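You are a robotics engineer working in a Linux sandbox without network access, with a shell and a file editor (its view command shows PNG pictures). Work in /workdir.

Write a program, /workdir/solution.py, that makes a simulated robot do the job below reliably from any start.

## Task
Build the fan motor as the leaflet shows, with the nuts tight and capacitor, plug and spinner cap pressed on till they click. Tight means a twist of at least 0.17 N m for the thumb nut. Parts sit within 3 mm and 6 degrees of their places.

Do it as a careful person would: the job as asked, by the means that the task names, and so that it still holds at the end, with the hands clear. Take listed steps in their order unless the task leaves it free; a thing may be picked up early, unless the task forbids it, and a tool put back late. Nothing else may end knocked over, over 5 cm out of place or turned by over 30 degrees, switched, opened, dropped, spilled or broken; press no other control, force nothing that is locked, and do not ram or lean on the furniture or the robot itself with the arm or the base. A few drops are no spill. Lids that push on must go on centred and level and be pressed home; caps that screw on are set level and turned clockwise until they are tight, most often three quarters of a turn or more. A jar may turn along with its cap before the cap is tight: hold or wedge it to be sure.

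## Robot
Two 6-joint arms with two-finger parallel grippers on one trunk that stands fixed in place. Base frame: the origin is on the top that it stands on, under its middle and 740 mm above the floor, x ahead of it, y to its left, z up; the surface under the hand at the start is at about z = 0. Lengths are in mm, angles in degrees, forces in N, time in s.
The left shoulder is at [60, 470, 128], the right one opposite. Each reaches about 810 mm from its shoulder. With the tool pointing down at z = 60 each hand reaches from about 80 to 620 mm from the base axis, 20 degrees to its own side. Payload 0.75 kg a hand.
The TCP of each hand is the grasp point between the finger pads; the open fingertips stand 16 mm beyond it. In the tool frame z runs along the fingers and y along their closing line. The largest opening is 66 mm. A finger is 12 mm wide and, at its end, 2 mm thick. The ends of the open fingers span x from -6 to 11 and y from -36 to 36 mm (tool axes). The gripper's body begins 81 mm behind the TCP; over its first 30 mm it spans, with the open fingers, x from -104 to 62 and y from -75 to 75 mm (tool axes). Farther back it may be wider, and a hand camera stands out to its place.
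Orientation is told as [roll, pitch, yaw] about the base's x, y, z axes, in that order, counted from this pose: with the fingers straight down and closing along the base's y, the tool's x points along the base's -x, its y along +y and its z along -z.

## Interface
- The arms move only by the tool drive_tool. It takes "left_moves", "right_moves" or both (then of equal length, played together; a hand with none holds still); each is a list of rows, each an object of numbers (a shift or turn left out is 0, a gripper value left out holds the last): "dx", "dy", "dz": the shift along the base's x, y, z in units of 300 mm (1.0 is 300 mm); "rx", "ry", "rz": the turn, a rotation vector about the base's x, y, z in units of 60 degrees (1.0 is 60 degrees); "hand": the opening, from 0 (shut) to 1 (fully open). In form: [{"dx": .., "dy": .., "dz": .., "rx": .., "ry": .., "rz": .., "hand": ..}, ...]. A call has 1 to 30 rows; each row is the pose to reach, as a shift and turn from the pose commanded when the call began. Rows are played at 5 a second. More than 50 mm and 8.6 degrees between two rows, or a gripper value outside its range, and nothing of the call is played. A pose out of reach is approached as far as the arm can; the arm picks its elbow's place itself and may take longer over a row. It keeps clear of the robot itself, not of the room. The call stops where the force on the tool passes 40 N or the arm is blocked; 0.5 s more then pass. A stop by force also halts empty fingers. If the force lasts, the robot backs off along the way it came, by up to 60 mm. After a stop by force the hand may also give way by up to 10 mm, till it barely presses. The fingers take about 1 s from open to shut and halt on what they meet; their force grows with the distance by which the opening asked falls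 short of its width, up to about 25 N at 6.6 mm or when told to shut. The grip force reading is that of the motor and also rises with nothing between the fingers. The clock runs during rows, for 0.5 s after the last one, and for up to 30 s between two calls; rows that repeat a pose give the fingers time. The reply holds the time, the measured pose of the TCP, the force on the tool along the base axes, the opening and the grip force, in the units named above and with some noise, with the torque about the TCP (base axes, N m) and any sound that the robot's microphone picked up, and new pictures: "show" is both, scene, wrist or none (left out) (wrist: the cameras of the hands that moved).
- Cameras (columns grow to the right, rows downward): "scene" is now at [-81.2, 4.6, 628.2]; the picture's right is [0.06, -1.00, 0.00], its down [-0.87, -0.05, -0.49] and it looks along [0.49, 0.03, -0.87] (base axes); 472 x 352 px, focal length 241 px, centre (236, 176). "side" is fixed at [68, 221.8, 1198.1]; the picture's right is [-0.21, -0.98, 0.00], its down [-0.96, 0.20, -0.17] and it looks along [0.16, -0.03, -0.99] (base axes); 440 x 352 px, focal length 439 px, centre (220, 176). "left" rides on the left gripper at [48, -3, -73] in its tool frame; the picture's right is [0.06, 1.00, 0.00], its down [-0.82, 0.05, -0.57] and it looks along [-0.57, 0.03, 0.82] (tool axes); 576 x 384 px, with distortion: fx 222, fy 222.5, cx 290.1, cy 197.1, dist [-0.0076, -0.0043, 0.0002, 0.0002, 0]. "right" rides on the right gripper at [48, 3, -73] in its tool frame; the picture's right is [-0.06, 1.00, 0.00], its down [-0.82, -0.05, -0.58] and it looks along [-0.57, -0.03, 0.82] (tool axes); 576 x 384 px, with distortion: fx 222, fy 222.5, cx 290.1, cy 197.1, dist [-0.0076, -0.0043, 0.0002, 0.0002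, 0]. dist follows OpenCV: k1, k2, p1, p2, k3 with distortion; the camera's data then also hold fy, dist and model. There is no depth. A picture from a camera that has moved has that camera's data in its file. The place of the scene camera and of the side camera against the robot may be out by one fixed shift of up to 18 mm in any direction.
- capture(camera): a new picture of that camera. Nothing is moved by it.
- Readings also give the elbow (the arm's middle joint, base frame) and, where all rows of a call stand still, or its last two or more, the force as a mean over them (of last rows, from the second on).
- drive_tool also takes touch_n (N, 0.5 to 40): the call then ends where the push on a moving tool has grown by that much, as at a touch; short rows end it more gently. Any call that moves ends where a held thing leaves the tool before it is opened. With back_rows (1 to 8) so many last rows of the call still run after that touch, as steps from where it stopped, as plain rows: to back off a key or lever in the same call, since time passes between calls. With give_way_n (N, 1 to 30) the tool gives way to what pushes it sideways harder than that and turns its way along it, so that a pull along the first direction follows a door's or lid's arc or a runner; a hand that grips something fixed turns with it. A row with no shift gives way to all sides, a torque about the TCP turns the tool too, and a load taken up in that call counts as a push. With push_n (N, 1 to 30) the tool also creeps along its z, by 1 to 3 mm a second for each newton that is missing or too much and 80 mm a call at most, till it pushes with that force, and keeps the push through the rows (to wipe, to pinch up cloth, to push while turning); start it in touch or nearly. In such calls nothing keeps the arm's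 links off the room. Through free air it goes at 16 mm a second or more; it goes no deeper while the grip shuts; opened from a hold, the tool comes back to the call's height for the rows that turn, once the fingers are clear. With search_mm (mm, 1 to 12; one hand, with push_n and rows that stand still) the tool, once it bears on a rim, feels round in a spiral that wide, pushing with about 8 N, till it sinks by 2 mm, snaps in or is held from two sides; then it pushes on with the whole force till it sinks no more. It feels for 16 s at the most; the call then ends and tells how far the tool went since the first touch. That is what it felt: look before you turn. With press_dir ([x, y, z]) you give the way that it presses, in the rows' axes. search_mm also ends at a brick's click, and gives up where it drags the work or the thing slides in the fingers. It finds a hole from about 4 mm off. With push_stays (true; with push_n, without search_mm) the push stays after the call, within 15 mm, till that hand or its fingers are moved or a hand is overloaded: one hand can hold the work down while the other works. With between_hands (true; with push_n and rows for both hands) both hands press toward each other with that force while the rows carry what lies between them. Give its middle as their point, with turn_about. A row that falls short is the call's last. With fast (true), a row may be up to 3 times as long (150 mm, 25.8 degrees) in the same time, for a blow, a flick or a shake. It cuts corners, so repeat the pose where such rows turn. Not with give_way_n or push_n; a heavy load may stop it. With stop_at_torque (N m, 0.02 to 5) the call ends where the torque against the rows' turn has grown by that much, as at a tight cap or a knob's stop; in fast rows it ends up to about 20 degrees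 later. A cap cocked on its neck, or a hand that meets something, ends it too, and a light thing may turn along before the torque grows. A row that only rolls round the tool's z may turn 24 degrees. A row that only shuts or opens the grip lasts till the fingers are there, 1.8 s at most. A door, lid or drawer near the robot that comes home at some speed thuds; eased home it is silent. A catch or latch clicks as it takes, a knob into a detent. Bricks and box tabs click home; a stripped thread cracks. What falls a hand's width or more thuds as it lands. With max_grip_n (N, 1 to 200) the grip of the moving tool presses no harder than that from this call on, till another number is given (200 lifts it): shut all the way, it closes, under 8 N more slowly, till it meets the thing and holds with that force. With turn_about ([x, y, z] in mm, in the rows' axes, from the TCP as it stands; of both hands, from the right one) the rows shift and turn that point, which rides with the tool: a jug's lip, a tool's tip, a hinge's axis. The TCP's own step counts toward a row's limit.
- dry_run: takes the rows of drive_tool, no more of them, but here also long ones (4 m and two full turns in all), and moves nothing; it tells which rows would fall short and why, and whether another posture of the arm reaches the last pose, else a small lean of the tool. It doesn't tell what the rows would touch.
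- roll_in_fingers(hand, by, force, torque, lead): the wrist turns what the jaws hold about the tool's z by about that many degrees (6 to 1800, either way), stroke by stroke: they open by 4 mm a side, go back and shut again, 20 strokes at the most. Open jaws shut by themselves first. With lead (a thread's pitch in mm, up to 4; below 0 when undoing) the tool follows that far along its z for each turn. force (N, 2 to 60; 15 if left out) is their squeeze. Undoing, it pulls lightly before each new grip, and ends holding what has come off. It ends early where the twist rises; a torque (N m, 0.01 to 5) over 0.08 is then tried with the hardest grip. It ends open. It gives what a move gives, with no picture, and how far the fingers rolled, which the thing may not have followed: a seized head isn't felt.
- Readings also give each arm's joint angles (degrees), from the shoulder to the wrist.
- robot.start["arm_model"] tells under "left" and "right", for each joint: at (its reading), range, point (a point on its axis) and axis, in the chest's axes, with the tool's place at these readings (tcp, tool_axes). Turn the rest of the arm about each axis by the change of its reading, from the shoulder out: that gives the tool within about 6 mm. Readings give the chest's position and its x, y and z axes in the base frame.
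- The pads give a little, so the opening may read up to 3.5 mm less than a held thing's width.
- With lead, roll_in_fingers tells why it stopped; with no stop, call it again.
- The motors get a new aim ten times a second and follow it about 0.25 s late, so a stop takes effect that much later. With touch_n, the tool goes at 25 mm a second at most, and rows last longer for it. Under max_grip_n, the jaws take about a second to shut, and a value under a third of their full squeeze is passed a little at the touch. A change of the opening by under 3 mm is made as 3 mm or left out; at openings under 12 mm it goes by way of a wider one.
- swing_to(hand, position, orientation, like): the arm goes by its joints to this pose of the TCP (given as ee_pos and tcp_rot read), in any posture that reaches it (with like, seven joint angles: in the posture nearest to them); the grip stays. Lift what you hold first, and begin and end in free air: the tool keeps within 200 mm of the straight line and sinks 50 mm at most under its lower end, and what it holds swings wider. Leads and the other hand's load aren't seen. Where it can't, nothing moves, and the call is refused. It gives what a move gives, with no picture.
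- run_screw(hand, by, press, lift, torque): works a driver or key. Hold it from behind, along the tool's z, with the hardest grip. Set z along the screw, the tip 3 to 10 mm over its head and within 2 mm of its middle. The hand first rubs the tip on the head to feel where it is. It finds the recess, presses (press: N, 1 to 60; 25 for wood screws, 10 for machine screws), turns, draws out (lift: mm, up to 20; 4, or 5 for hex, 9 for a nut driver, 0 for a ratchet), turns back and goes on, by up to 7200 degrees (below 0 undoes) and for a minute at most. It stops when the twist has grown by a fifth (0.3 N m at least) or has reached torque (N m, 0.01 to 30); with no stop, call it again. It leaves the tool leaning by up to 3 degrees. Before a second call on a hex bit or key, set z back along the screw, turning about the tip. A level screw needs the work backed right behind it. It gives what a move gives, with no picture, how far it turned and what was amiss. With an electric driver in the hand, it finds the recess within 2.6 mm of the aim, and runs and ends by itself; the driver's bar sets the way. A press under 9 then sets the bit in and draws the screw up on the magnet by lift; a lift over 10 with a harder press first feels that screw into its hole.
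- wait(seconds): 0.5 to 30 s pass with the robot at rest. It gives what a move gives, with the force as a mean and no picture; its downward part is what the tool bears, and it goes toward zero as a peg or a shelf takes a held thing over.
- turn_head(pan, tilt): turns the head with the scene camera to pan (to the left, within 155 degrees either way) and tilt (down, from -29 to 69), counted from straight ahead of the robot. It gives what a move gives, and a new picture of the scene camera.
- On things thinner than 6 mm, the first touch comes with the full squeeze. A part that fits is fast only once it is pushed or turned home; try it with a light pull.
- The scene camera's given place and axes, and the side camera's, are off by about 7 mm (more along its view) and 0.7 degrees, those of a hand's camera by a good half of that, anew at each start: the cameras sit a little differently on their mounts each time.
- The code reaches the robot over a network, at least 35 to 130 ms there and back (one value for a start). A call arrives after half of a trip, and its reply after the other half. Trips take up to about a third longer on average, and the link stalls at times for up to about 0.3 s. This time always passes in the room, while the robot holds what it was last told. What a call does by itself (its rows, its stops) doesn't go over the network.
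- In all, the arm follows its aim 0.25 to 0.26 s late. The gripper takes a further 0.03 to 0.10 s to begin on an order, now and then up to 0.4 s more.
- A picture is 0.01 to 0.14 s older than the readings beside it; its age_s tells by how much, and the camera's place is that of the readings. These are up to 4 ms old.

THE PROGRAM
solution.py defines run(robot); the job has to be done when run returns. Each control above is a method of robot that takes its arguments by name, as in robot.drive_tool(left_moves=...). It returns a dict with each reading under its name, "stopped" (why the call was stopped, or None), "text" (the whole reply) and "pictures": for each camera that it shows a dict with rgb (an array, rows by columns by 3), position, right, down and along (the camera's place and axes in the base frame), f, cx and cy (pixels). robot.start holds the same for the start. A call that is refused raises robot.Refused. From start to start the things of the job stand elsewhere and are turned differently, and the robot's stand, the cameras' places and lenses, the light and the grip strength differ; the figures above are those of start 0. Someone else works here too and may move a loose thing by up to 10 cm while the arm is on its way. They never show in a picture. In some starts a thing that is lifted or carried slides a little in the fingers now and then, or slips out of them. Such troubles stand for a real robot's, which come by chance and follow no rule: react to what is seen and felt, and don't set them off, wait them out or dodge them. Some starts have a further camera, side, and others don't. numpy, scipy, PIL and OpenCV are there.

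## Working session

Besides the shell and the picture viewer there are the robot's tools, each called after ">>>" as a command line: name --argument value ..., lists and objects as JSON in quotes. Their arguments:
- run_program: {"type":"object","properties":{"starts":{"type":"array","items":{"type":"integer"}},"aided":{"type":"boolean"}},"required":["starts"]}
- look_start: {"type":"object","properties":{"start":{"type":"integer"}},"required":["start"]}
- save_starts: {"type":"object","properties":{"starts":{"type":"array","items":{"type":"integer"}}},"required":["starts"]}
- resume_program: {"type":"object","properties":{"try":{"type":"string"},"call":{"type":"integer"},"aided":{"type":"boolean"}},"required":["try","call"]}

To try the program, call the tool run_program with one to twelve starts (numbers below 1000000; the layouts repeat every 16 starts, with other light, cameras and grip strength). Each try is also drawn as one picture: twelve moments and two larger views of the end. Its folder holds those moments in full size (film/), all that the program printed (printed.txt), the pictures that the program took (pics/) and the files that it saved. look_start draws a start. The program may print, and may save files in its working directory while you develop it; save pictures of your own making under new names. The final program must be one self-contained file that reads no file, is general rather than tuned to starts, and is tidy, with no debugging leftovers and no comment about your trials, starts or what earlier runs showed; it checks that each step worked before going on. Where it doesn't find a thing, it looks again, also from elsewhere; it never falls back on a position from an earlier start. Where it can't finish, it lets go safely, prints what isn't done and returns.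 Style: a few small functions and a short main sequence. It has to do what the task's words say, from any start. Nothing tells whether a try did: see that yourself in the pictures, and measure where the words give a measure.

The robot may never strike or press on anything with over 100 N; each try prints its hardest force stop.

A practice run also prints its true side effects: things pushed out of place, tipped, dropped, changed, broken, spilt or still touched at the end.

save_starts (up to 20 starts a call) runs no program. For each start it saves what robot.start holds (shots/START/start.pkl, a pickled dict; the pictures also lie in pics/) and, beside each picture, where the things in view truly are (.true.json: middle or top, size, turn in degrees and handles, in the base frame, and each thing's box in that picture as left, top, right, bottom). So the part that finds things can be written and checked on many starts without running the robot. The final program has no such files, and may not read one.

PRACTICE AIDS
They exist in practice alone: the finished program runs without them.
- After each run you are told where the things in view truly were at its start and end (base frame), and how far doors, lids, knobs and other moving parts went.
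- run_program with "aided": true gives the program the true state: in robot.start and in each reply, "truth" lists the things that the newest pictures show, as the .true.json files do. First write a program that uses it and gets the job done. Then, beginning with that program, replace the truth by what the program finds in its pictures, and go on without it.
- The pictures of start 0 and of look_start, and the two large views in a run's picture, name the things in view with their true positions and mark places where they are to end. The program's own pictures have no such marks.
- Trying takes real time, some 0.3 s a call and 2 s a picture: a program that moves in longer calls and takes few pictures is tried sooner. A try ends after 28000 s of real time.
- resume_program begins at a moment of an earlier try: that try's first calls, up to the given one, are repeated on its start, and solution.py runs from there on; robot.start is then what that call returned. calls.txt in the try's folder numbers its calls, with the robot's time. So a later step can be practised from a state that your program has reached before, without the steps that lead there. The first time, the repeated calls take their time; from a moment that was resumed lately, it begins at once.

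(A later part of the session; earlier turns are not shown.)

```bash
cd /workdir; cat src/k_build.py src/l_finish.py; cat exp/e11.py
```

```text
# ---------------------------------------------------------------- bringing a part to its place

# A step gives the part, its place on the base, the built-in part that guides it, how far above its place it meets
# rims, below what height it counts as in, and how far the hand may lean.
Step = collections.namedtuple('Step', 'kind place guide rims slack lean', defaults=(3, 15))
STEPS = [
    Step(BEARING, shift(z=24.1), None, [4], 5.5, 0),
    Step(YOKE, shift(z=40.1), None, [67.9]),
    *[Step(kind, turn(Z, angle) @ shift(32.6, 0, 28.6), YOKE, [37.5, 26.1], lean=8)
      for kind, angle in ((RED_POLE, 90), (RED_POLE, 270), (YELLOW_POLE, 0), (YELLOW_POLE, 180))],
    Step(ROTOR, shift(z=24.1), BEARING, [42, 9], 4.5),
    Step(SPACER, shift(z=70.1), ROTOR, [96, 46.6]),
    Step(BEARING, shift(z=84.1), ROTOR, [82, 32.6]),
    Step(SHIELD, shift(z=66.1), None, [41.9], 2),
    *[Step(NUT, quarter @ shift(STUD, STUD, 97.2), None, [10.8], 7.5, 8) for quarter in QUARTERS],
    Step(PLUG, shift(0, 85, 24.1), None, [9], 4.5, 8),
    Step(CAPACITOR, shift(0, -85, 24.1), None, [8.5], 4.5, 8),
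    Step(COLLAR, shift(z=116.7), ROTOR, [49.4]),
    Step(IMPELLER, shift(z=126.7), ROTOR, [39.4]),
    Step(CAP, shift(z=154.2), ROTOR, [11.9], 7, 8),
]
# Where to try a part, along the tool's x and y from where its place is seen. The camera is least sure along x.
PECKS = ((0, 0), (-1.1, 0), (1.1, 0), (-0.5, 0.8), (-0.5, -0.8), (-2, 0), (0, 0), (2, 0), (0.5, 1.2), (0.5, -1.2))


def drift(bench, view):
    """The small move that takes the motor from where it is kept to where this view shows it."""
    base = bench.fixed[BASE]
    others = [(kind, at) for kind, at in view.hand + bench.near(base[:3, 3]) if kind is not BASE]
    fitted = fit(BASE, [view], base, stiffness(1.2, 0.3, lever=view.at[:3, 3] - base[:3, 3]), others)
    log('   base share %.2f len %.0f' % (fitted.share, fitted.length), difference(fitted.at, base) * DEG)
    dump(view, [(BASE, fitted.at)], 'base', others)
    return fitted.at @ inverse(base)


def beside(bench, part, view, moved):
    """What may hide a built-in part in a view that shows the motor moved by so much."""
    return view.hand + [(kind, moved @ at) for kind, at in bench.near(part.middle, part)]


def place_of(bench, step):
    """Where a step's part belongs, going by how its guide sits."""
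    guide = next((part for part in bench.built if part.kind is step.guide), None)
    if not guide:
        return bench.fixed[BASE] @ step.place
    nominal = bench.fixed[BASE] @ next(other.place for other in STEPS if other.kind is step.guide)
    leaning = onto(Z, guide.at[:3, 2]) if step.guide is ROTOR else np.eye(4)
    foot = np.r_[guide.at[:2, 3], nominal[2, 3]]
    return shift(*foot) @ leaning @ shift(*-nominal[:3, 3]) @ bench.fixed[BASE] @ step.place


def over(arm, place, height):
    """The tool's pose that has the part in the hand so far above a place."""
    return place @ shift(z=height) @ inverse(arm.load.at)


def height_over(arm, place):
    return (inverse(place) @ arm.tool @ arm.load.at)[2, 3]


def sight(bench, step, view):
    """Measures the hold, the motor and the guide in one view, and gives the step's place as that view has it."""
    check_hold(bench.left, view)
    moved = drift(bench, view)
    for guide in [part for part in bench.built if part.kind is step.guide is not BEARING]:
        prior = stiffness(0.3, (1.5, 1.5, 0.5) if guide.kind is ROTOR else 0.4)
        seen = fit(guide.kind, [view], moved @ guide.at, prior, beside(bench, guide, view, moved))
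        log('   guide', guide.kind.name, 'share %.2f len %.0f' % (seen.share, seen.length), difference(seen.at, moved @ guide.at) * DEG, 'lean %.1f' % angle_between(seen.at[:3, 2], moved[:3, 2]), off_truth(apply(seen.at, guide.kind.middle)))
        dump(view, [(guide.kind, seen.at)], 'guide', beside(bench, guide, view, moved))
        guide.at = inverse(moved) @ seen.at
    return moved @ place_of(bench, step)


def aim(bench, step):
    """Brings the part in the left hand over its place, turned as suits the arm best, and gives that place."""
    arm, place, height = bench.left, place_of(bench, step), max(step.rims[0], 78 * (step.kind is SHIELD)) + 12
    tools = place @ step.kind.alike @ inverse(arm.load.at)
    spare = arm.solve(shift(z=height + 3) @ tools)[1]
    awkward = costs(arm, tools, arm.gap + 8, bench.relief()).clip(0, 50) + (10 - spare).clip(0) / 5 + 20 * tools[:, 2, 2]
    arm.load.at = arm.load.at @ inverse(step.kind.alike[awkward.argmin()])
    for _ in range(3):
        goal = over(arm, place, height)
        place = sight(bench, step, bench.look(arm, goal))
        if np.linalg.norm((over(arm, place, height) - goal)[:3, 3]) < 2:
            break
    return place


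def dip(arm, place, rim):
    """Lowers the part in the hand a little past a rim by the shoulder alone, whose moves scatter least and press
    lightly. Tells whether the part got past."""
    ready = arm.chain(arm.dipped(arm.solve(over(arm, place, rim))[0], -3))[0]
    if not arm.feel(ready):
        arm.trim(ready, arm.load.at[:3, 3], 0.45)
        log('  over rim', rim, off_place(arm, place))
        arm.drive([arm.dipped(arm.joints, height_over(arm, place) - rim + 7)], 10, True)
    log('  dipped', rim, off_place(arm, place))
    return height_over(arm, place) < rim - 2


def sink(arm, place, slack):
    """Lowers the part in the hand along its guide, till it is in or stops twice in one place."""
    last = np.inf
    while slack < height_over(arm, place) < last - 1.5:
        aside, last = (inverse(place) @ arm.tool @ arm.load.at)[:2, 3], height_over(arm, place)
        arm.touch(over(arm, place @ shift(*aside * 0.6), -6), 8, 15)
        log('  sunk', off_place(arm, place))


def lower(bench, step):
    """Lowers the part in the left hand to its place, as far as it goes once it is past the rims, and gives that
    place. Where it bears on a rim, it is lifted and tried again a little aside."""
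    arm, place, rims = bench.left, aim(bench, step), step.rims
    for peck in PECKS:
        aside = shift(*arm.tool[:2, :2] @ peck) @ place
        if all(dip(arm, aside, rim) for rim in rims):
            sink(arm, aside, step.slack)
        height = height_over(arm, place)
        rims = [rim for rim in step.rims if rim < height + 5]
        log(' PECK', step.kind.name, peck, 'height %.1f' % height, 'IN' if height < step.slack or not rims else 'blocked %.1f' % (height - rims[0]))
        if height < step.slack or not rims:
            return place
        arm.move(shift(z=max(rims[0] - height, 0) + 7) @ arm.tool, speed=30, show='wrist')
        place = sight(bench, step, seen_by(arm))
    arm.move(shift(z=step.rims[0] + 15 - height_over(arm, place)) @ arm.tool, speed=40)
    raise Mishap(f'the {step.kind.name} would not go in')


# ---------------------------------------------------------------- making a part sit

CLICKING = PLUG, CAPACITOR, CAP


def fingertips_at(tool, spot, middle=PADS[0]):
    """A tool pose, shifted so that its fingertips come to a spot."""
    return shift(*spot - apply(tool, np.array([middle, 0, TIP]))) @ tool


def press(arm, goal, forces):
    """Pushes toward a tool pose, harder each time, till something clicks."""
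    for force in forces:
        if not arm.clicked:
            arm.touch(goal, force, 8)
            log('  pressed', force, 'short by %.1f' % (arm.tool - goal)[2, 3], 'push', arm.push, arm.reply.get('heard'))


def tamp(arm, part, place, hold, width):
    """Pushes a part down with the fingertips, above where they held it. Tells whether it went home."""
    top = np.r_[apply(hold, PADS)[:2], 28 if part.kind is PLUG else part.kind.corners[:, 2].max()]
    above = fingertips_at(arm.tool, apply(part.at, top + 5 * Z))
    home = shift(z=apply(place, top)[2] - apply(part.at, top + 5 * Z)[2]) @ above
    arm.grip(2 if part.kind in (ROTOR, CAP) else width - 7)
    if not arm.feel(above):
        arm.trim(above, PADS, 0.6)
    arm.clicked = False
    press(arm, shift(z=-10) @ home, (22, 30) if part.kind in CLICKING else (6, 6))
    log('  TAMPED %.1f' % (arm.tool - home)[2, 3])
    return arm.clicked if part.kind in CLICKING else (arm.tool - home)[2, 3] < 4


def square_up(bench, place):
    """Closes the fingers on a bearing that lies on the rim of its seat, across their last grip, to centre it."""
    arm = bench.left
    tools = np.array([fingertips_at(place @ quarter @ FINGERS_DOWN, apply(place, 6 * Z)) for quarter in QUARTERS])
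    goal = tools[np.argmin(costs(arm, tools, 40, bench.relief()).clip(0, 50) + 60 * np.abs(tools[:, :, 1] @ arm.tool[:, 1]).round())]
    goal = drift(bench, bench.look(arm, goal @ shift(z=-APPROACH), opening=40)) @ goal
    if not arm.feel(goal):
        arm.trim(goal, PADS, 0.35)
        arm.grip(27)
    log('  SQUARED', difference(inverse(goal) @ arm.tool, np.eye(4)) * DEG, 'gap %.1f' % arm.gap)
    return True


def screw_on(arm, nut, place):
    """Turns a nut down its stud, and tells whether it came tight. The hand follows it only half the way, which
    keeps it above the rotor's shaft."""
    height = np.clip((nut.at - place)[2, 3], 0, 6)
    upright = onto(arm.tool[:3, 2], -place[:3, 2]) @ arm.tool
    goal = fingertips_at(upright, apply(place, (9 + 0.8 * height) * Z), 1)
    arm.grip(33)
    if arm.feel(goal):
        return False
    arm.trim(goal, PADS, 0.6)
    for _ in range(4):
        arm.note(arm.robot.roll_in_fingers(hand=arm.side, by=900, force=12, torque=0.25, lead=0.5))
        log('  ROLLED', apply(inverse(place) @ arm.tool, [1, 0, TIP]), 'roll %.0f gap %.1f' % (arm.joints[5], arm.gap), arm.reply['stopped'], arm.reply.get('heard'), arm.reply.get('fingers rolled'), off_truth(apply(place, NUT.middle)))
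        arm.lead = arm.lead_for(arm.joints, 0)
        if arm.reply['stopped']:
            return 'torque' in arm.reply['stopped']
    return False


def misfit(part, place):
    """How far a part is from its place: mm to the side, mm in height, and degrees of tilt."""
    x, y, z = (inverse(place) @ part.at)[:3, 3]
    return np.array([np.hypot(x, y), abs(z), angle_between(part.at[:3, 2], place[:3, 2])])


def sits(part, place):
    return part.quality > 0.4 and all(misfit(part, place) < ((3, 3, 4.5) if part.kind is ROTOR else (2, 2, 4.5)))


def inspect(bench, step, view, height):
    """A step's part as a view shows it, at its place or hung up above it, and how that view has the motor moved."""
    moved, place = drift(bench, view), place_of(bench, step)
    others, place = beside(bench, Part(step.kind, place), view, moved), moved @ place
    parts = [track(step.kind, view, place, stiffness((2, 2, 0.3), 4), others, 1.5, 4)]
    if not sits(parts[0], place) or height > 3:
        for z in (height, *step.rims):
            parts.append(track(step.kind, view, place @ shift(z=z), stiffness((2, 2, 1.5), 5), others))
    part = max(parts, key=lambda part: part.quality + 0.05 * (part is parts[0]))
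    log(' SEEN', step.kind.name, 'released at %.1f' % height, np.array([p.quality for p in parts]), difference(inverse(place) @ part.at, np.eye(4)) * DEG, 'sits' if sits(part, place) else 'OFF', off_truth(part.middle))
    dump(view, [(step.kind, part.at)], 'built', others)
    return part, moved


def finish(bench, step, hold, width):
    """Lets go of a part that was lowered to its place, and works on it till it is seen to sit there, and is fast if
    it has to be. A part that won't is left as a loose one."""
    arm, kind, place = bench.left, step.kind, place_of(bench, step)
    opening = roomy(arm, place @ hold, width + np.array([5, 9, 14]), bench.relief())
    height = (inverse(place) @ arm.tool @ inverse(hold))[2, 3]
    done = arm.clicked if kind in CLICKING else kind not in (ROTOR, NUT)
    for tries in range(4, -1, -1):
        part, moved = inspect(bench, step, let_go(arm, opening), height)
        kept = Part(kind, inverse(moved) @ part.at, part.quality)
        if done and (kind in CLICKING or sits(kept, place)):
            bench.built.append(kept if sits(kept, place) else Part(kind, place))
            return
        if not tries or part.quality < 0.4 or any(misfit(kept, place) > (5, 100, 14)):
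            break
        if kind is NUT:
            done = screw_on(arm, part, moved @ place)
        else:
            done = square_up(bench, place) if step is STEPS[0] else tamp(arm, part, moved @ place, hold, width)
        height = 0
    if kept.quality > LIKELY:
        bench.loose.append(kept)
    raise Mishap(f'the {kind.name} does not sit in its place', kept.middle)


def build(bench, step):
    arm = bench.left
    fetch(bench, step.kind, place_of(bench, step), step.lean)
    part, width, arm.clicked = arm.load, arm.gap + 2, False
    try:
        place = lower(bench, step)
        if step.kind in CLICKING:
            press(arm, over(arm, place, -12), (14, 22))
    except Mishap as mishap:
        log('  mishap', mishap)
        if arm.load or not Part(part.kind, arm.tool @ part.at).overlaps(Part(part.kind, place_of(bench, step))):
            raise
    finish(bench, step, inverse(part.at), width)


# ---------------------------------------------------------------- the job

def prepare(bench, number):
    """Before a step, moves away the parts that the motor would be in the way of by the time they are needed."""
    base = bench.fixed[BASE]
    for part in [part for part in bench.loose if np.linalg.norm((part.middle - base[:3, 3])[:2]) < 170 and part.kind.radius < 40]:
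        needed = max(n for n, step in enumerate(STEPS) if step.kind is part.kind)
        relief = bench.relief(but=part)
        reliefs = [relief, Relief([(step.kind, base @ step.place) for step in STEPS[number:needed]], relief.heights)]
        now, later = (min(pick_costs(arm, part.kind, part.at, heights)[0].min() for arm in bench.arms) for heights in reliefs)
        if later > now + 3.5:
            plan = min(moving_plans(bench, part, relief), key=lambda plan: plan.cost)
            if np.isfinite(plan.cost):
                carry_out(bench, plan)


def empty_hands(bench):
    for arm in bench.arms:
        if arm.load:
            put_down(bench, arm)


def persist(bench, job, *arguments, tries=7):
    """Does a job. After a mishap it empties the hands, looks for what went missing and begins again."""
    mishap = None
    for _ in range(tries):
        try:
            if mishap and mishap.spot is not None and bench.missing():
                bench.search(mishap.spot * [1, 1, 0])
            empty_hands(bench)
            return job(bench, *arguments)
        except Mishap as latest:
            log('MISHAP', latest, latest.spot)
            mishap = latest
    raise Unfinished(str(mishap))


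def clear_away(bench):
    bench.go(bench.working, PARKED[bench.working.side])

def run(robot):
    r = Logged(robot); bench = Bench(r, [s.kind for s in STEPS]); t = _time.process_time(); bad = []
    persist(bench, Bench.take_inventory)
    for p in bench.loose: log(p.kind.name, p.middle, 'q %.2f' % p.quality, 'tilt %.0f' % angle_between(p.at[:3, 2], Z))
    for n, step in enumerate(STEPS):
        log('STEP', n, step.kind.name, 'cpu %.0f' % (_time.process_time() - t)); checkpoint(bench, f's{n}')
        try:
            if n in (0, 17): persist(bench, prepare, n, tries=3)
            persist(bench, build, step, tries=4)
        except Unfinished as e:
            log('UNFINISHED', e); bad.append(n)
            if n in (0, 1, 6, 9): break
        except Exception:
            log('CRASH', _tb.format_exc()); bad.append(-n)
            if n in (0, 1, 6, 9): break
        if r.t > 3900: bad.append('late'); break
    persist(bench, clear_away)
    log('END', bad); print('step', n, 'bad', bad, 'cpu %.0f' % (_time.process_time() - t))
```

```bash
cd /workdir; cat src/i_bench.py src/h_plan.py
```

```text
# ---------------------------------------------------------------- the bench and what lies on it

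def hand_pose(x, y, z, yaw=0, tilt=0):
    return shift(x, y, z) @ turn(Z, yaw) @ turn(Y, -tilt) @ FINGERS_DOWN


PARKED = {'left': hand_pose(250, 420, 260, -20), 'right': hand_pose(250, -400, 260, 20)}
OVERVIEW = {
    'left': ((310, 170, 220, 0, 5), (310, 30, 210, 0, 10), (160, 20, 210, 0, 0), (240, 90, 210, -90, 10),
             (290, 230, 210, -90, 20), (330, 190, 210, -180, 0), (280, 90, 210, 80, 0), (150, 170, 220, 0, -10),
             (260, 340, 220, 0, -5), (330, 500, 220, 0, 0)),
    'right': ((320, -260, 220, 0, 5), (150, -220, 220, 0, -10), (300, -200, 210, -80, 0), (300, -60, 210, 0, 10),
              (230, 20, 210, 45, 25), (270, 30, 210, 85, 25), (320, -50, 210, 130, 15)),
}
SURE, LIKELY = 0.6, 0.48
TABLE = (30, -480), (640, 720)
LOOKS = np.array([turn(Y, tilt) @ FINGERS_DOWN @ shift(-8, 0, -away) for away in (85, 130, 190) for tilt in (0, 20, -20)])

# The paints that give some kinds away, and the inner and outer radius of the ring that these paints fill.
LARGE_KINDS = (((IMPELLER,), ('blue',), 0, 84), ((YOKE,), ('iron', 'black', 'grey'), 39, 54),
               ((SHIELD,), ('grey', 'steel', 'white'), 45, 54), ((ROTOR,), ('steel', 'grey', 'iron'), 0, 21))
SMALL_KINDS = (((RED_POLE, YELLOW_POLE), ('red', 'copper'), 0, 12), ((YELLOW_POLE, NUT, SPACER), ('brass', 'yellow'), 0, 9),
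               ((BEARING, PLUG, CAP, CAPACITOR, COLLAR), ('white', 'grey', 'steel', 'black', 'iron'), 0, 15))


class Bench:
    """The two arms, and what is known of the table: fixed things, built-in parts, loose parts and other clutter."""

    def __init__(self, robot, needed):
        self.left, self.right = self.arms = Arm(robot, 'left'), Arm(robot, 'right')
        self.needed, self.working = collections.Counter(needed), self.left
        self.fixed, self.leaflets, self.built, self.loose, self.clutter, self.bumps = {}, [], [], [], 160, 0

    def things(self, but=None):
        return [*self.fixed.items(), *[(part.kind, part.at) for part in self.leaflets + self.built + self.loose if part is not but]]

    def near(self, spot, but=None):
        """The known things close enough to a spot to hide it or show behind it."""
        return [(kind, at) for kind, at in self.things(but) if np.linalg.norm((at[:3, 3] - spot)[:2]) < kind.radius + 70]

    def relief(self, but=None):
        return Relief([MAST] + self.things(but), self.clutter)

    def ground(self):
        return Relief([*self.fixed.items(), *[(part.kind, part.at) for part in self.built]])

    def missing(self):
        return self.needed - collections.Counter(part.kind for part in self.loose + self.built + [arm.load for arm in self.arms] if part)

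    def go(self, arm, goal, **options):
        """Takes a hand to a pose over whatever is in the way, or may have been put there; the other hand makes room."""
        if arm is not self.working:
            self.go(self.working, PARKED[self.working.side])
            self.working = arm
        tallest = max(kind.corners[:, 2].max() for kind in [RED_POLE, *self.missing(), *[part.kind for part in self.loose]])
        if arm.drive(route(arm, goal, self.relief(), tallest + 25 + 50 * self.bumps), **options):
            self.bumps += 1
            arm.move(shift(z=30) @ arm.tool)
            raise Mishap('the hand met something on its way')

    def look(self, arm, goal, **options):
        self.go(arm, goal, show='wrist', **options)
        return seen_by(arm)

    def look_at(self, spot, views):
        """A close view of a spot, from another side than the views that there are."""
        relief, choices = self.relief(), []
        tools = shift(*spot[:2], 12) @ YAWS[:, None] @ LOOKS
        rays = apply(tools.reshape(-1, 4, 4), self.left.mount[:3, 3]) - (spot + 12 * Z)
        sight = spot + 12 * Z + rays[:, None] * np.linspace(0.15, 0.8, 14)[:, None]
        cost = np.linalg.norm(rays, axis=1) / 60 + 2 * np.any(relief.under(sight) > sight[..., 2].clip(70), axis=1)
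        cost += 3 * (relief.under(tools[..., :3, 3], 75) > tools[..., 2, 3] - 2 * TIP).ravel()
        for view in close_views(views, spot):
            cost += 3 * (1 - np.linalg.norm(unit(rays) - unit(view.at[:3, 3] - spot), axis=1) / 0.45).clip(0)
        for arm in self.arms:
            total = cost + costs(arm, tools @ shift(z=10), 66, relief).ravel() + 1.5 * (arm is not self.working)
            choices.append((total.min(), arm, tools.reshape(-1, 4, 4)[total.argmin()]))
        total, arm, tool = min(choices, key=lambda choice: choice[0])
        return [self.look(arm, tool, opening=66)] if np.isfinite(total) else []

    def look_closer(self, spots, views):
        """More views, till each spot shows in two close ones."""
        views, waiting = list(views), [spot for spot in spots for _ in range(2)]
        while waiting:
            arm = self.working
            spot = waiting.pop(np.argmin([np.linalg.norm(spot - arm.tool[:3, 3]) + 900 * (arm.sign * spot[1] < -40) for spot in waiting]))
            if len(close_views(views, spot)) < 2:
                views += self.look_at(spot, views)
        return views

    def overview(self):
        """Views of the whole table, from a little elsewhere each time."""
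        views, aside = [], shift(*RANDOM.uniform(-20, 20, 2) * bool(self.fixed), 30 * bool(self.built))
        for arm in sorted(self.arms, key=lambda arm: arm.sign):
            views += [self.look(arm, aside @ hand_pose(*place), opening=66) for place in OVERVIEW[arm.side]]
            arm.white = np.median([view.table for view in views if view.arm is arm], axis=0)
        for view in views:
            view.table = view.table_colour(view.arm.white)
        return views

    def survey(self):
        """Looks the whole table over for the parts that are missing or in doubt."""
        views = self.overview()
        if not self.fixed:
            self.fixed = Calibration(self.arms, views).places
            self.leaflets = [Part(LEAFLET, at) for at in Hints(views, self.things(), (340, -800), TABLE[1], 4).leaflets()]
        self.loose = [part for part in self.loose if part.quality > SURE]
        hints = Hints(views, self.things(), *TABLE)
        self.take_stock(hints, views, LARGE_KINDS)
        self.clutter = hints.heights()
        spots = itertools.islice(hints.spots(self.missing_paints(), 0, 12), self.missing().total() + 6)
        views = self.look_closer(spots, views)
        hints = Hints(views, self.things(), *TABLE)
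        self.take_stock(hints, views, LARGE_KINDS + SMALL_KINDS)
        self.clutter = hints.heights()

    def take_inventory(self):
        """Surveys the table till all parts are known, as one may be moved meanwhile; doubtful ones get another look."""
        for _ in range(3):
            self.survey()
            for part in [part for part in self.loose if part.quality < SURE]:
                self.loose.remove(part)
                self.search(part.middle * [1, 1, 0])
            log('INVENTORY', len(self.loose), 'missing', [kind.name for kind in self.missing()])
            if not self.missing():
                return

    def search(self, spot):
        """Looks around a spot for the parts that have gone missing."""
        views = self.look_at(spot, [])
        low, high = np.maximum(spot[:2] - 150, TABLE[0]), np.minimum(spot[:2] + 150, TABLE[1])
        for around in ([], [spot + 85 * quarter[:3, 0] for quarter in QUARTERS]):
            for place in around:
                views += self.look_at(place, views)
            hints = Hints(views, self.things(), low, high)
            views = self.look_closer(itertools.islice(hints.spots(self.missing_paints(), 0, 12), 2), views)
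            self.take_stock(Hints(views, self.things(), low, high), views, LARGE_KINDS + SMALL_KINDS)
            if not self.missing():
                return

    def missing_paints(self):
        return {paint for kinds, paints, _, _ in LARGE_KINDS + SMALL_KINDS if set(kinds) & set(self.missing()) for paint in paints}

    def take_stock(self, hints, views, groups):
        """Adds the missing parts of these groups that the views show."""
        ground = self.ground()
        for part in self.loose:
            hints.forget(part.kind, part.at)
        found = []
        for kinds, *marks in groups:
            wanted = collections.Counter({kind: self.missing()[kind] for kind in kinds})
            for spot in itertools.islice(hints.spots(*marks), wanted.total() + 6):
                if not +wanted:
                    break
                parts = [part for part in recognise(kinds, views, spot, ground, self.near(spot)) if part.quality > LIKELY]
                log('  spot', spot[:2], *[f'{p.kind.name} q {p.quality:.2f} ev {p.evidence:.0f} {p.middle.round()} t{angle_between(p.at[:3, 2], Z):.0f};' for p in parts[:2]])
                if parts and (parts[0].quality > SURE + 0.05 or any(map(parts[0].overlaps, found))):
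                    hints.forget(parts[0].kind, parts[0].at)
                    wanted[parts[0].kind] -= parts[0].quality > SURE
                found += parts
        found = [part for part in found if all(part.evidence > 0.75 * other.evidence for other in found if part.overlaps(other))]
        for part in sorted(found, key=lambda part: -part.quality - np.log(abs(part.evidence))):
            if self.missing()[part.kind] and not any(map(part.overlaps, self.loose)):
                self.loose.append(part)
                hints.forget(part.kind, part.at)


def seen_by(arm):
    pictures = arm.reply['pictures'] or arm.robot.capture(camera=arm.side)['pictures']
    return View(arm, pictures[arm.side])


def close_views(views, spot):
    near = [view for view in views if np.linalg.norm(view.at[:3, 3] - spot) < 235 and view.shows(spot + 15 * DIRECTIONS[70::5]).all()]
    return best_views(near, spot, 15, 2) if near else []


# ---------------------------------------------------------------- grips, and room for the hand

TIP = 16
PADS = np.array([3.25, 0, 12.0])
APPROACH = 36
SPARE_OPENING = 10
YAWS = np.array([turn(Z, yaw) for yaw in range(0, 360, 30)])
MAST = Solid(tube(0, 34, 0, 700, 'black'), 50), np.eye(4)

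Grips = collections.namedtuple('Grips', 'holds widths leans halfway costs')


def pinch(height, width, depths, heading=0, radius=0, cost=0.0, leans=(0, 143)):
    """Grips on a point of a thing, closing along its y turned by a heading. The fingertips go by each of the depths
    beyond the point, and the hand leans from the thing's axis by so many degrees at least and at most."""
    point = turn(Z, heading) @ shift(0, radius, height)
    return [(point @ turn(Y, lean) @ half @ FINGERS_DOWN @ shift(-PADS[0], 0, depth - TIP), width, abs(lean),
             35 < abs(lean) < 55, cost + 0.4 * n) for lean in np.arange(-180, 180, 7.5) if leans[0] <= abs(lean) <= leans[1]
            for half in QUARTERS[::2] for n, depth in enumerate(depths)]


def endwise(length, depth):
    """Grips on both ends of a thing that lies on its side."""
    return [(turn(Z, angle) @ shift(z=length / 2) @ turn(X, 90) @ half @ FINGERS_DOWN @ shift(-PADS[0], 0, depth - TIP), length, 90, False, 2.0)
            for angle in range(0, 360, 15) for half in QUARTERS[::2]]


def grips(*pinches):
    return Grips(*map(np.array, zip(*itertools.chain(*pinches))))


POLE_GRIPS = grips(pinch(44.5, 13.2, (3,), 90), pinch(44.5, 27.6, (3, -1), cost=0.5), endwise(51, 3))
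GRIPS = {
    BEARING: grips(pinch(6.5, 30, (1.6,), leans=(0, 30)), pinch(5, 30, (2.5, 1), leans=(35, 90)), endwise(9, 3)),
    YOKE: grips(pinch(17, 27.2, (8,), -45, 53.6, leans=(0, 30))),
    RED_POLE: POLE_GRIPS,
    YELLOW_POLE: POLE_GRIPS,
    ROTOR: grips(pinch(128, 8, (8,), leans=(0, 30)), pinch(34, 41.6, (6,), cost=1, leans=(45, 90))),
    SPACER: grips(pinch(7, 18, (3, 1)), endwise(14, 4)),
    SHIELD: grips(pinch(32, 39.8, (6,), leans=(0, 15))),
    NUT: grips(pinch(9.5, 23, (3.5, 1)), endwise(14.6, 4)),
    PLUG: grips(pinch(20, 24, (4, 1, -1.5), 90), pinch(20, 11.6, (4,), cost=0.3), endwise(35.5, 2.2)),
    CAPACITOR: grips(pinch(21, 38, (5, 2, 0), 90), pinch(21, 15.6, (5,), cost=0.3), endwise(30, 4)),
    COLLAR: grips(pinch(5.5, 22, (2.8, 1)), endwise(10, 4)),
    IMPELLER: grips(pinch(22, 40.6, (3.5,), -105, leans=(0, 15))),
    CAP: grips(pinch(8, 26, (4, 1)), endwise(23, 5)),
}


def hand_shape():
    """Points on the hand, each with the way it goes as the hand opens, in groups. Each group comes with the margins
    in mm, to the side and below, that it must keep, all but must, and had better keep."""
    def spaced(corners, step=8):
        lines = [np.linspace(a, b, int(np.linalg.norm(a - b, axis=-1).max() / step) + 2) for a, b in zip(corners, corners[1:])]
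        return np.concatenate([line[:-1] for line in lines] + [corners[-1:]])

    def shell(*spans):
        points = np.array(list(itertools.product(*(np.linspace(a, b, (b - a) // 13 + 2) for a, b in spans))))
        return points[np.isin(points[:, 0], spans[0]) | np.isin(points[:, 1], spans[1]) | (points[:, 2] == spans[2][1])]

    loops = [loop for corners in finger_corners(0.01) for loop in spaced(corners.reshape(-1, 4, 3))]
    fingers = np.concatenate([spaced(np.r_[loop, loop[:1]], 8 if loop[0, 2] < -10 else 4)[:-1] for loop in loops])
    ways, low = np.sign(fingers) * Y / 2, fingers[:, 2] > -10
    body = np.concatenate([shell((-38, 30), (-75, 75), (-110, -81)), shell((-105, -38), (-27, 27), (-145, -88)),
                           shell((30, 62), (-14, 14), (-110, -66)), *[ring(50, z, 10) for z in (-160, -200, -240)]])
    return [(((0, -1.2), (1.5, 0.7), (3, 0.7), (6, 0.7)), fingers[low], ways[low]),
            (((1.5, 1), (3, 1.5), (6, 2), (12, 3)), fingers[~low], ways[~low]),
            (((6, 2), (9, 4.5), (12, 8), (24, 13)), body, 0 * body)]


HAND = hand_shape()


def costs(arm, tools, openings, relief):
    """How awkward each of these tool poses is; infinite where it is out of reach or the hand has no room."""
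    shape = tools.shape[:-2]
    tools, openings = tools.reshape(-1, 4, 4), np.broadcast_to(openings, shape).ravel()
    total = np.where((tools[:, 2, 2] < -0.5) & (np.abs(tools[:, 2, 1]) < 0.5), 1 + tools[:, 2, 2] + 2 * np.abs(tools[:, 2, 1]), np.inf)
    fine = np.flatnonzero(np.isfinite(total))
    if len(fine):
        joints, spare = arm.solve(tools[fine])
        spare = np.minimum(spare, arm.solve(tools[fine] @ shift(z=-APPROACH))[1])
        total[fine] += np.where(spare < 2, np.inf, (14 - spare).clip(0) / 10)
        total[fine] += np.abs(joints - arm.joints).max(axis=1) / 400 + np.abs(joints[:, 3]) / 200
    for shunned in arm.shunned:
        total += 3 * (np.linalg.norm((tools - shunned)[:, :3] * [80, 80, 80, 1], axis=(1, 2)) < 45)
    for margins, points, ways in HAND:
        fine = np.flatnonzero(np.isfinite(total))
        for chunk in np.array_split(fine, len(fine) // 400 + 1):
            spots = apply(np.float32(tools[chunk]), np.float32(points + ways * openings[chunk, None, None]))
            cells = relief.cells(spots)
            for (aside, below), cost in zip(margins, (np.inf, 4, 0.6, 0.25)):
                total[chunk[np.any(relief.grown(aside)[cells] + below > spots[..., 2], axis=-1)]] += cost
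    return total.reshape(shape)


def roomy(arm, tool, openings, relief):
    """The widest of these openings that isn't awkward at a tool pose."""
    openings = np.minimum(openings, 66)
    return openings[np.argmin(costs(arm, np.array([tool] * len(openings)), openings, relief) - openings / 60)]


def route(arm, goal, relief, floor):
    """Joint angles along a short way to a tool pose that keeps the hand and its load clear of things, and that
    crosses the table no lower than the floor."""
    points = np.concatenate([points + ways * arm.gap for _, points, ways in HAND]
                            + ([apply(arm.load.at, arm.load.kind.hull)] if arm.load else []))
    ends, best = (arm.tool, goal), (np.inf, None)
    for detour, height, pull in sorted((height + 2 * pull, height, pull) for height in range(0, 360, 30) for pull in (0, 30, 90)):
        vias = [shift(*pull * unit((arm.shoulder - end[:3, 3]) * [1, 1, 0]) + max(height - end[2, 3], 0) * Z) @ end for end in ends]
        joints, spare = arm.solve(np.array(vias))
        if detour / 100 > best[0] or (spare.min() < 0 < detour) or (0 < height <= min(end[2, 3] for end in ends)):
            continue
        up = arm.line(vias[0], arm.joints)
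        count = int(max(np.abs(joints[1] - up[-1]).max() / 5, np.linalg.norm(vias[0] - vias[1]) / 15)) + 2
        path = up + list(np.linspace(up[-1], joints[1], count)) + arm.line(goal, joints[1])
        spots = apply(np.array([arm.chain(angles)[0] for angles in path]), points)
        cost = detour / 100 + sum(weight * np.any(relief.under(spots, margin) + margin > spots[..., 2], axis=1).sum()
                                  for margin, weight in ((0, 30), (6, 3), (13.5, 0.5)))
        if np.linalg.norm((ends[0] - goal)[:2, 3]) > 40:
            cost += max(floor - spots[len(up):len(up) + count, :, 2].min(), 0) / 25
        best = min(best, (cost, path), key=lambda pair: pair[0])
    return best[1]


def resting(kind):
    """The poses in which a kind of thing can be set down with its middle over the origin; the upright ones first."""
    alike = kind.alike[::ROUND // 2] if kind.round else kind.alike
    turned = [rest @ same for rest in kind.rests for same in alike]
    poses = [shift(*-apply(at, kind.middle)[:2], -apply(at, kind.hull)[:, 2].min()) @ at for at in turned]
    return np.array(poses), np.arange(len(poses)) < len(alike)


def free_spots(arms, relief, radius, near):
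    """Poses on flat tops with room for a thing of this radius that these arms reach, and what each costs."""
    flat = (relief.heights < 12.5) & (cv2.dilate(relief.heights, None) == cv2.erode(relief.heights, None))
    grid = np.mgrid[110:440:6, -150:440:6, :1].reshape(3, -1).T * 1.0
    room = cv2.distanceTransform(np.uint8(flat), cv2.DIST_L2, 5)[relief.cells(grid)] * relief.CELL - radius
    cost = np.where(room > 3, (45 - room).clip(0) / 20, np.inf) + np.linalg.norm(grid - near, axis=1) / 300
    cost += sum(relief.under(grid, margin) > 95 for margin in (60, 110))
    for arm in arms:
        reach = np.linalg.norm((grid - arm.shoulder)[:, :2], axis=1)
        cost += ((reach - 520).clip(0) / 50) ** 2 + (260 - reach).clip(0) / 30
    chosen = []
    while len(chosen) < 10 and np.isfinite(cost.min()):
        spot = grid[cost.argmin()]
        chosen.append((shift(*spot[:2], relief.under(spot)), cost.min()))
        cost[np.linalg.norm(grid - spot, axis=1) < 35] = np.inf
    if not chosen:
        raise Unfinished('there is no free spot to put a part down')
    return map(np.array, zip(*chosen))
```

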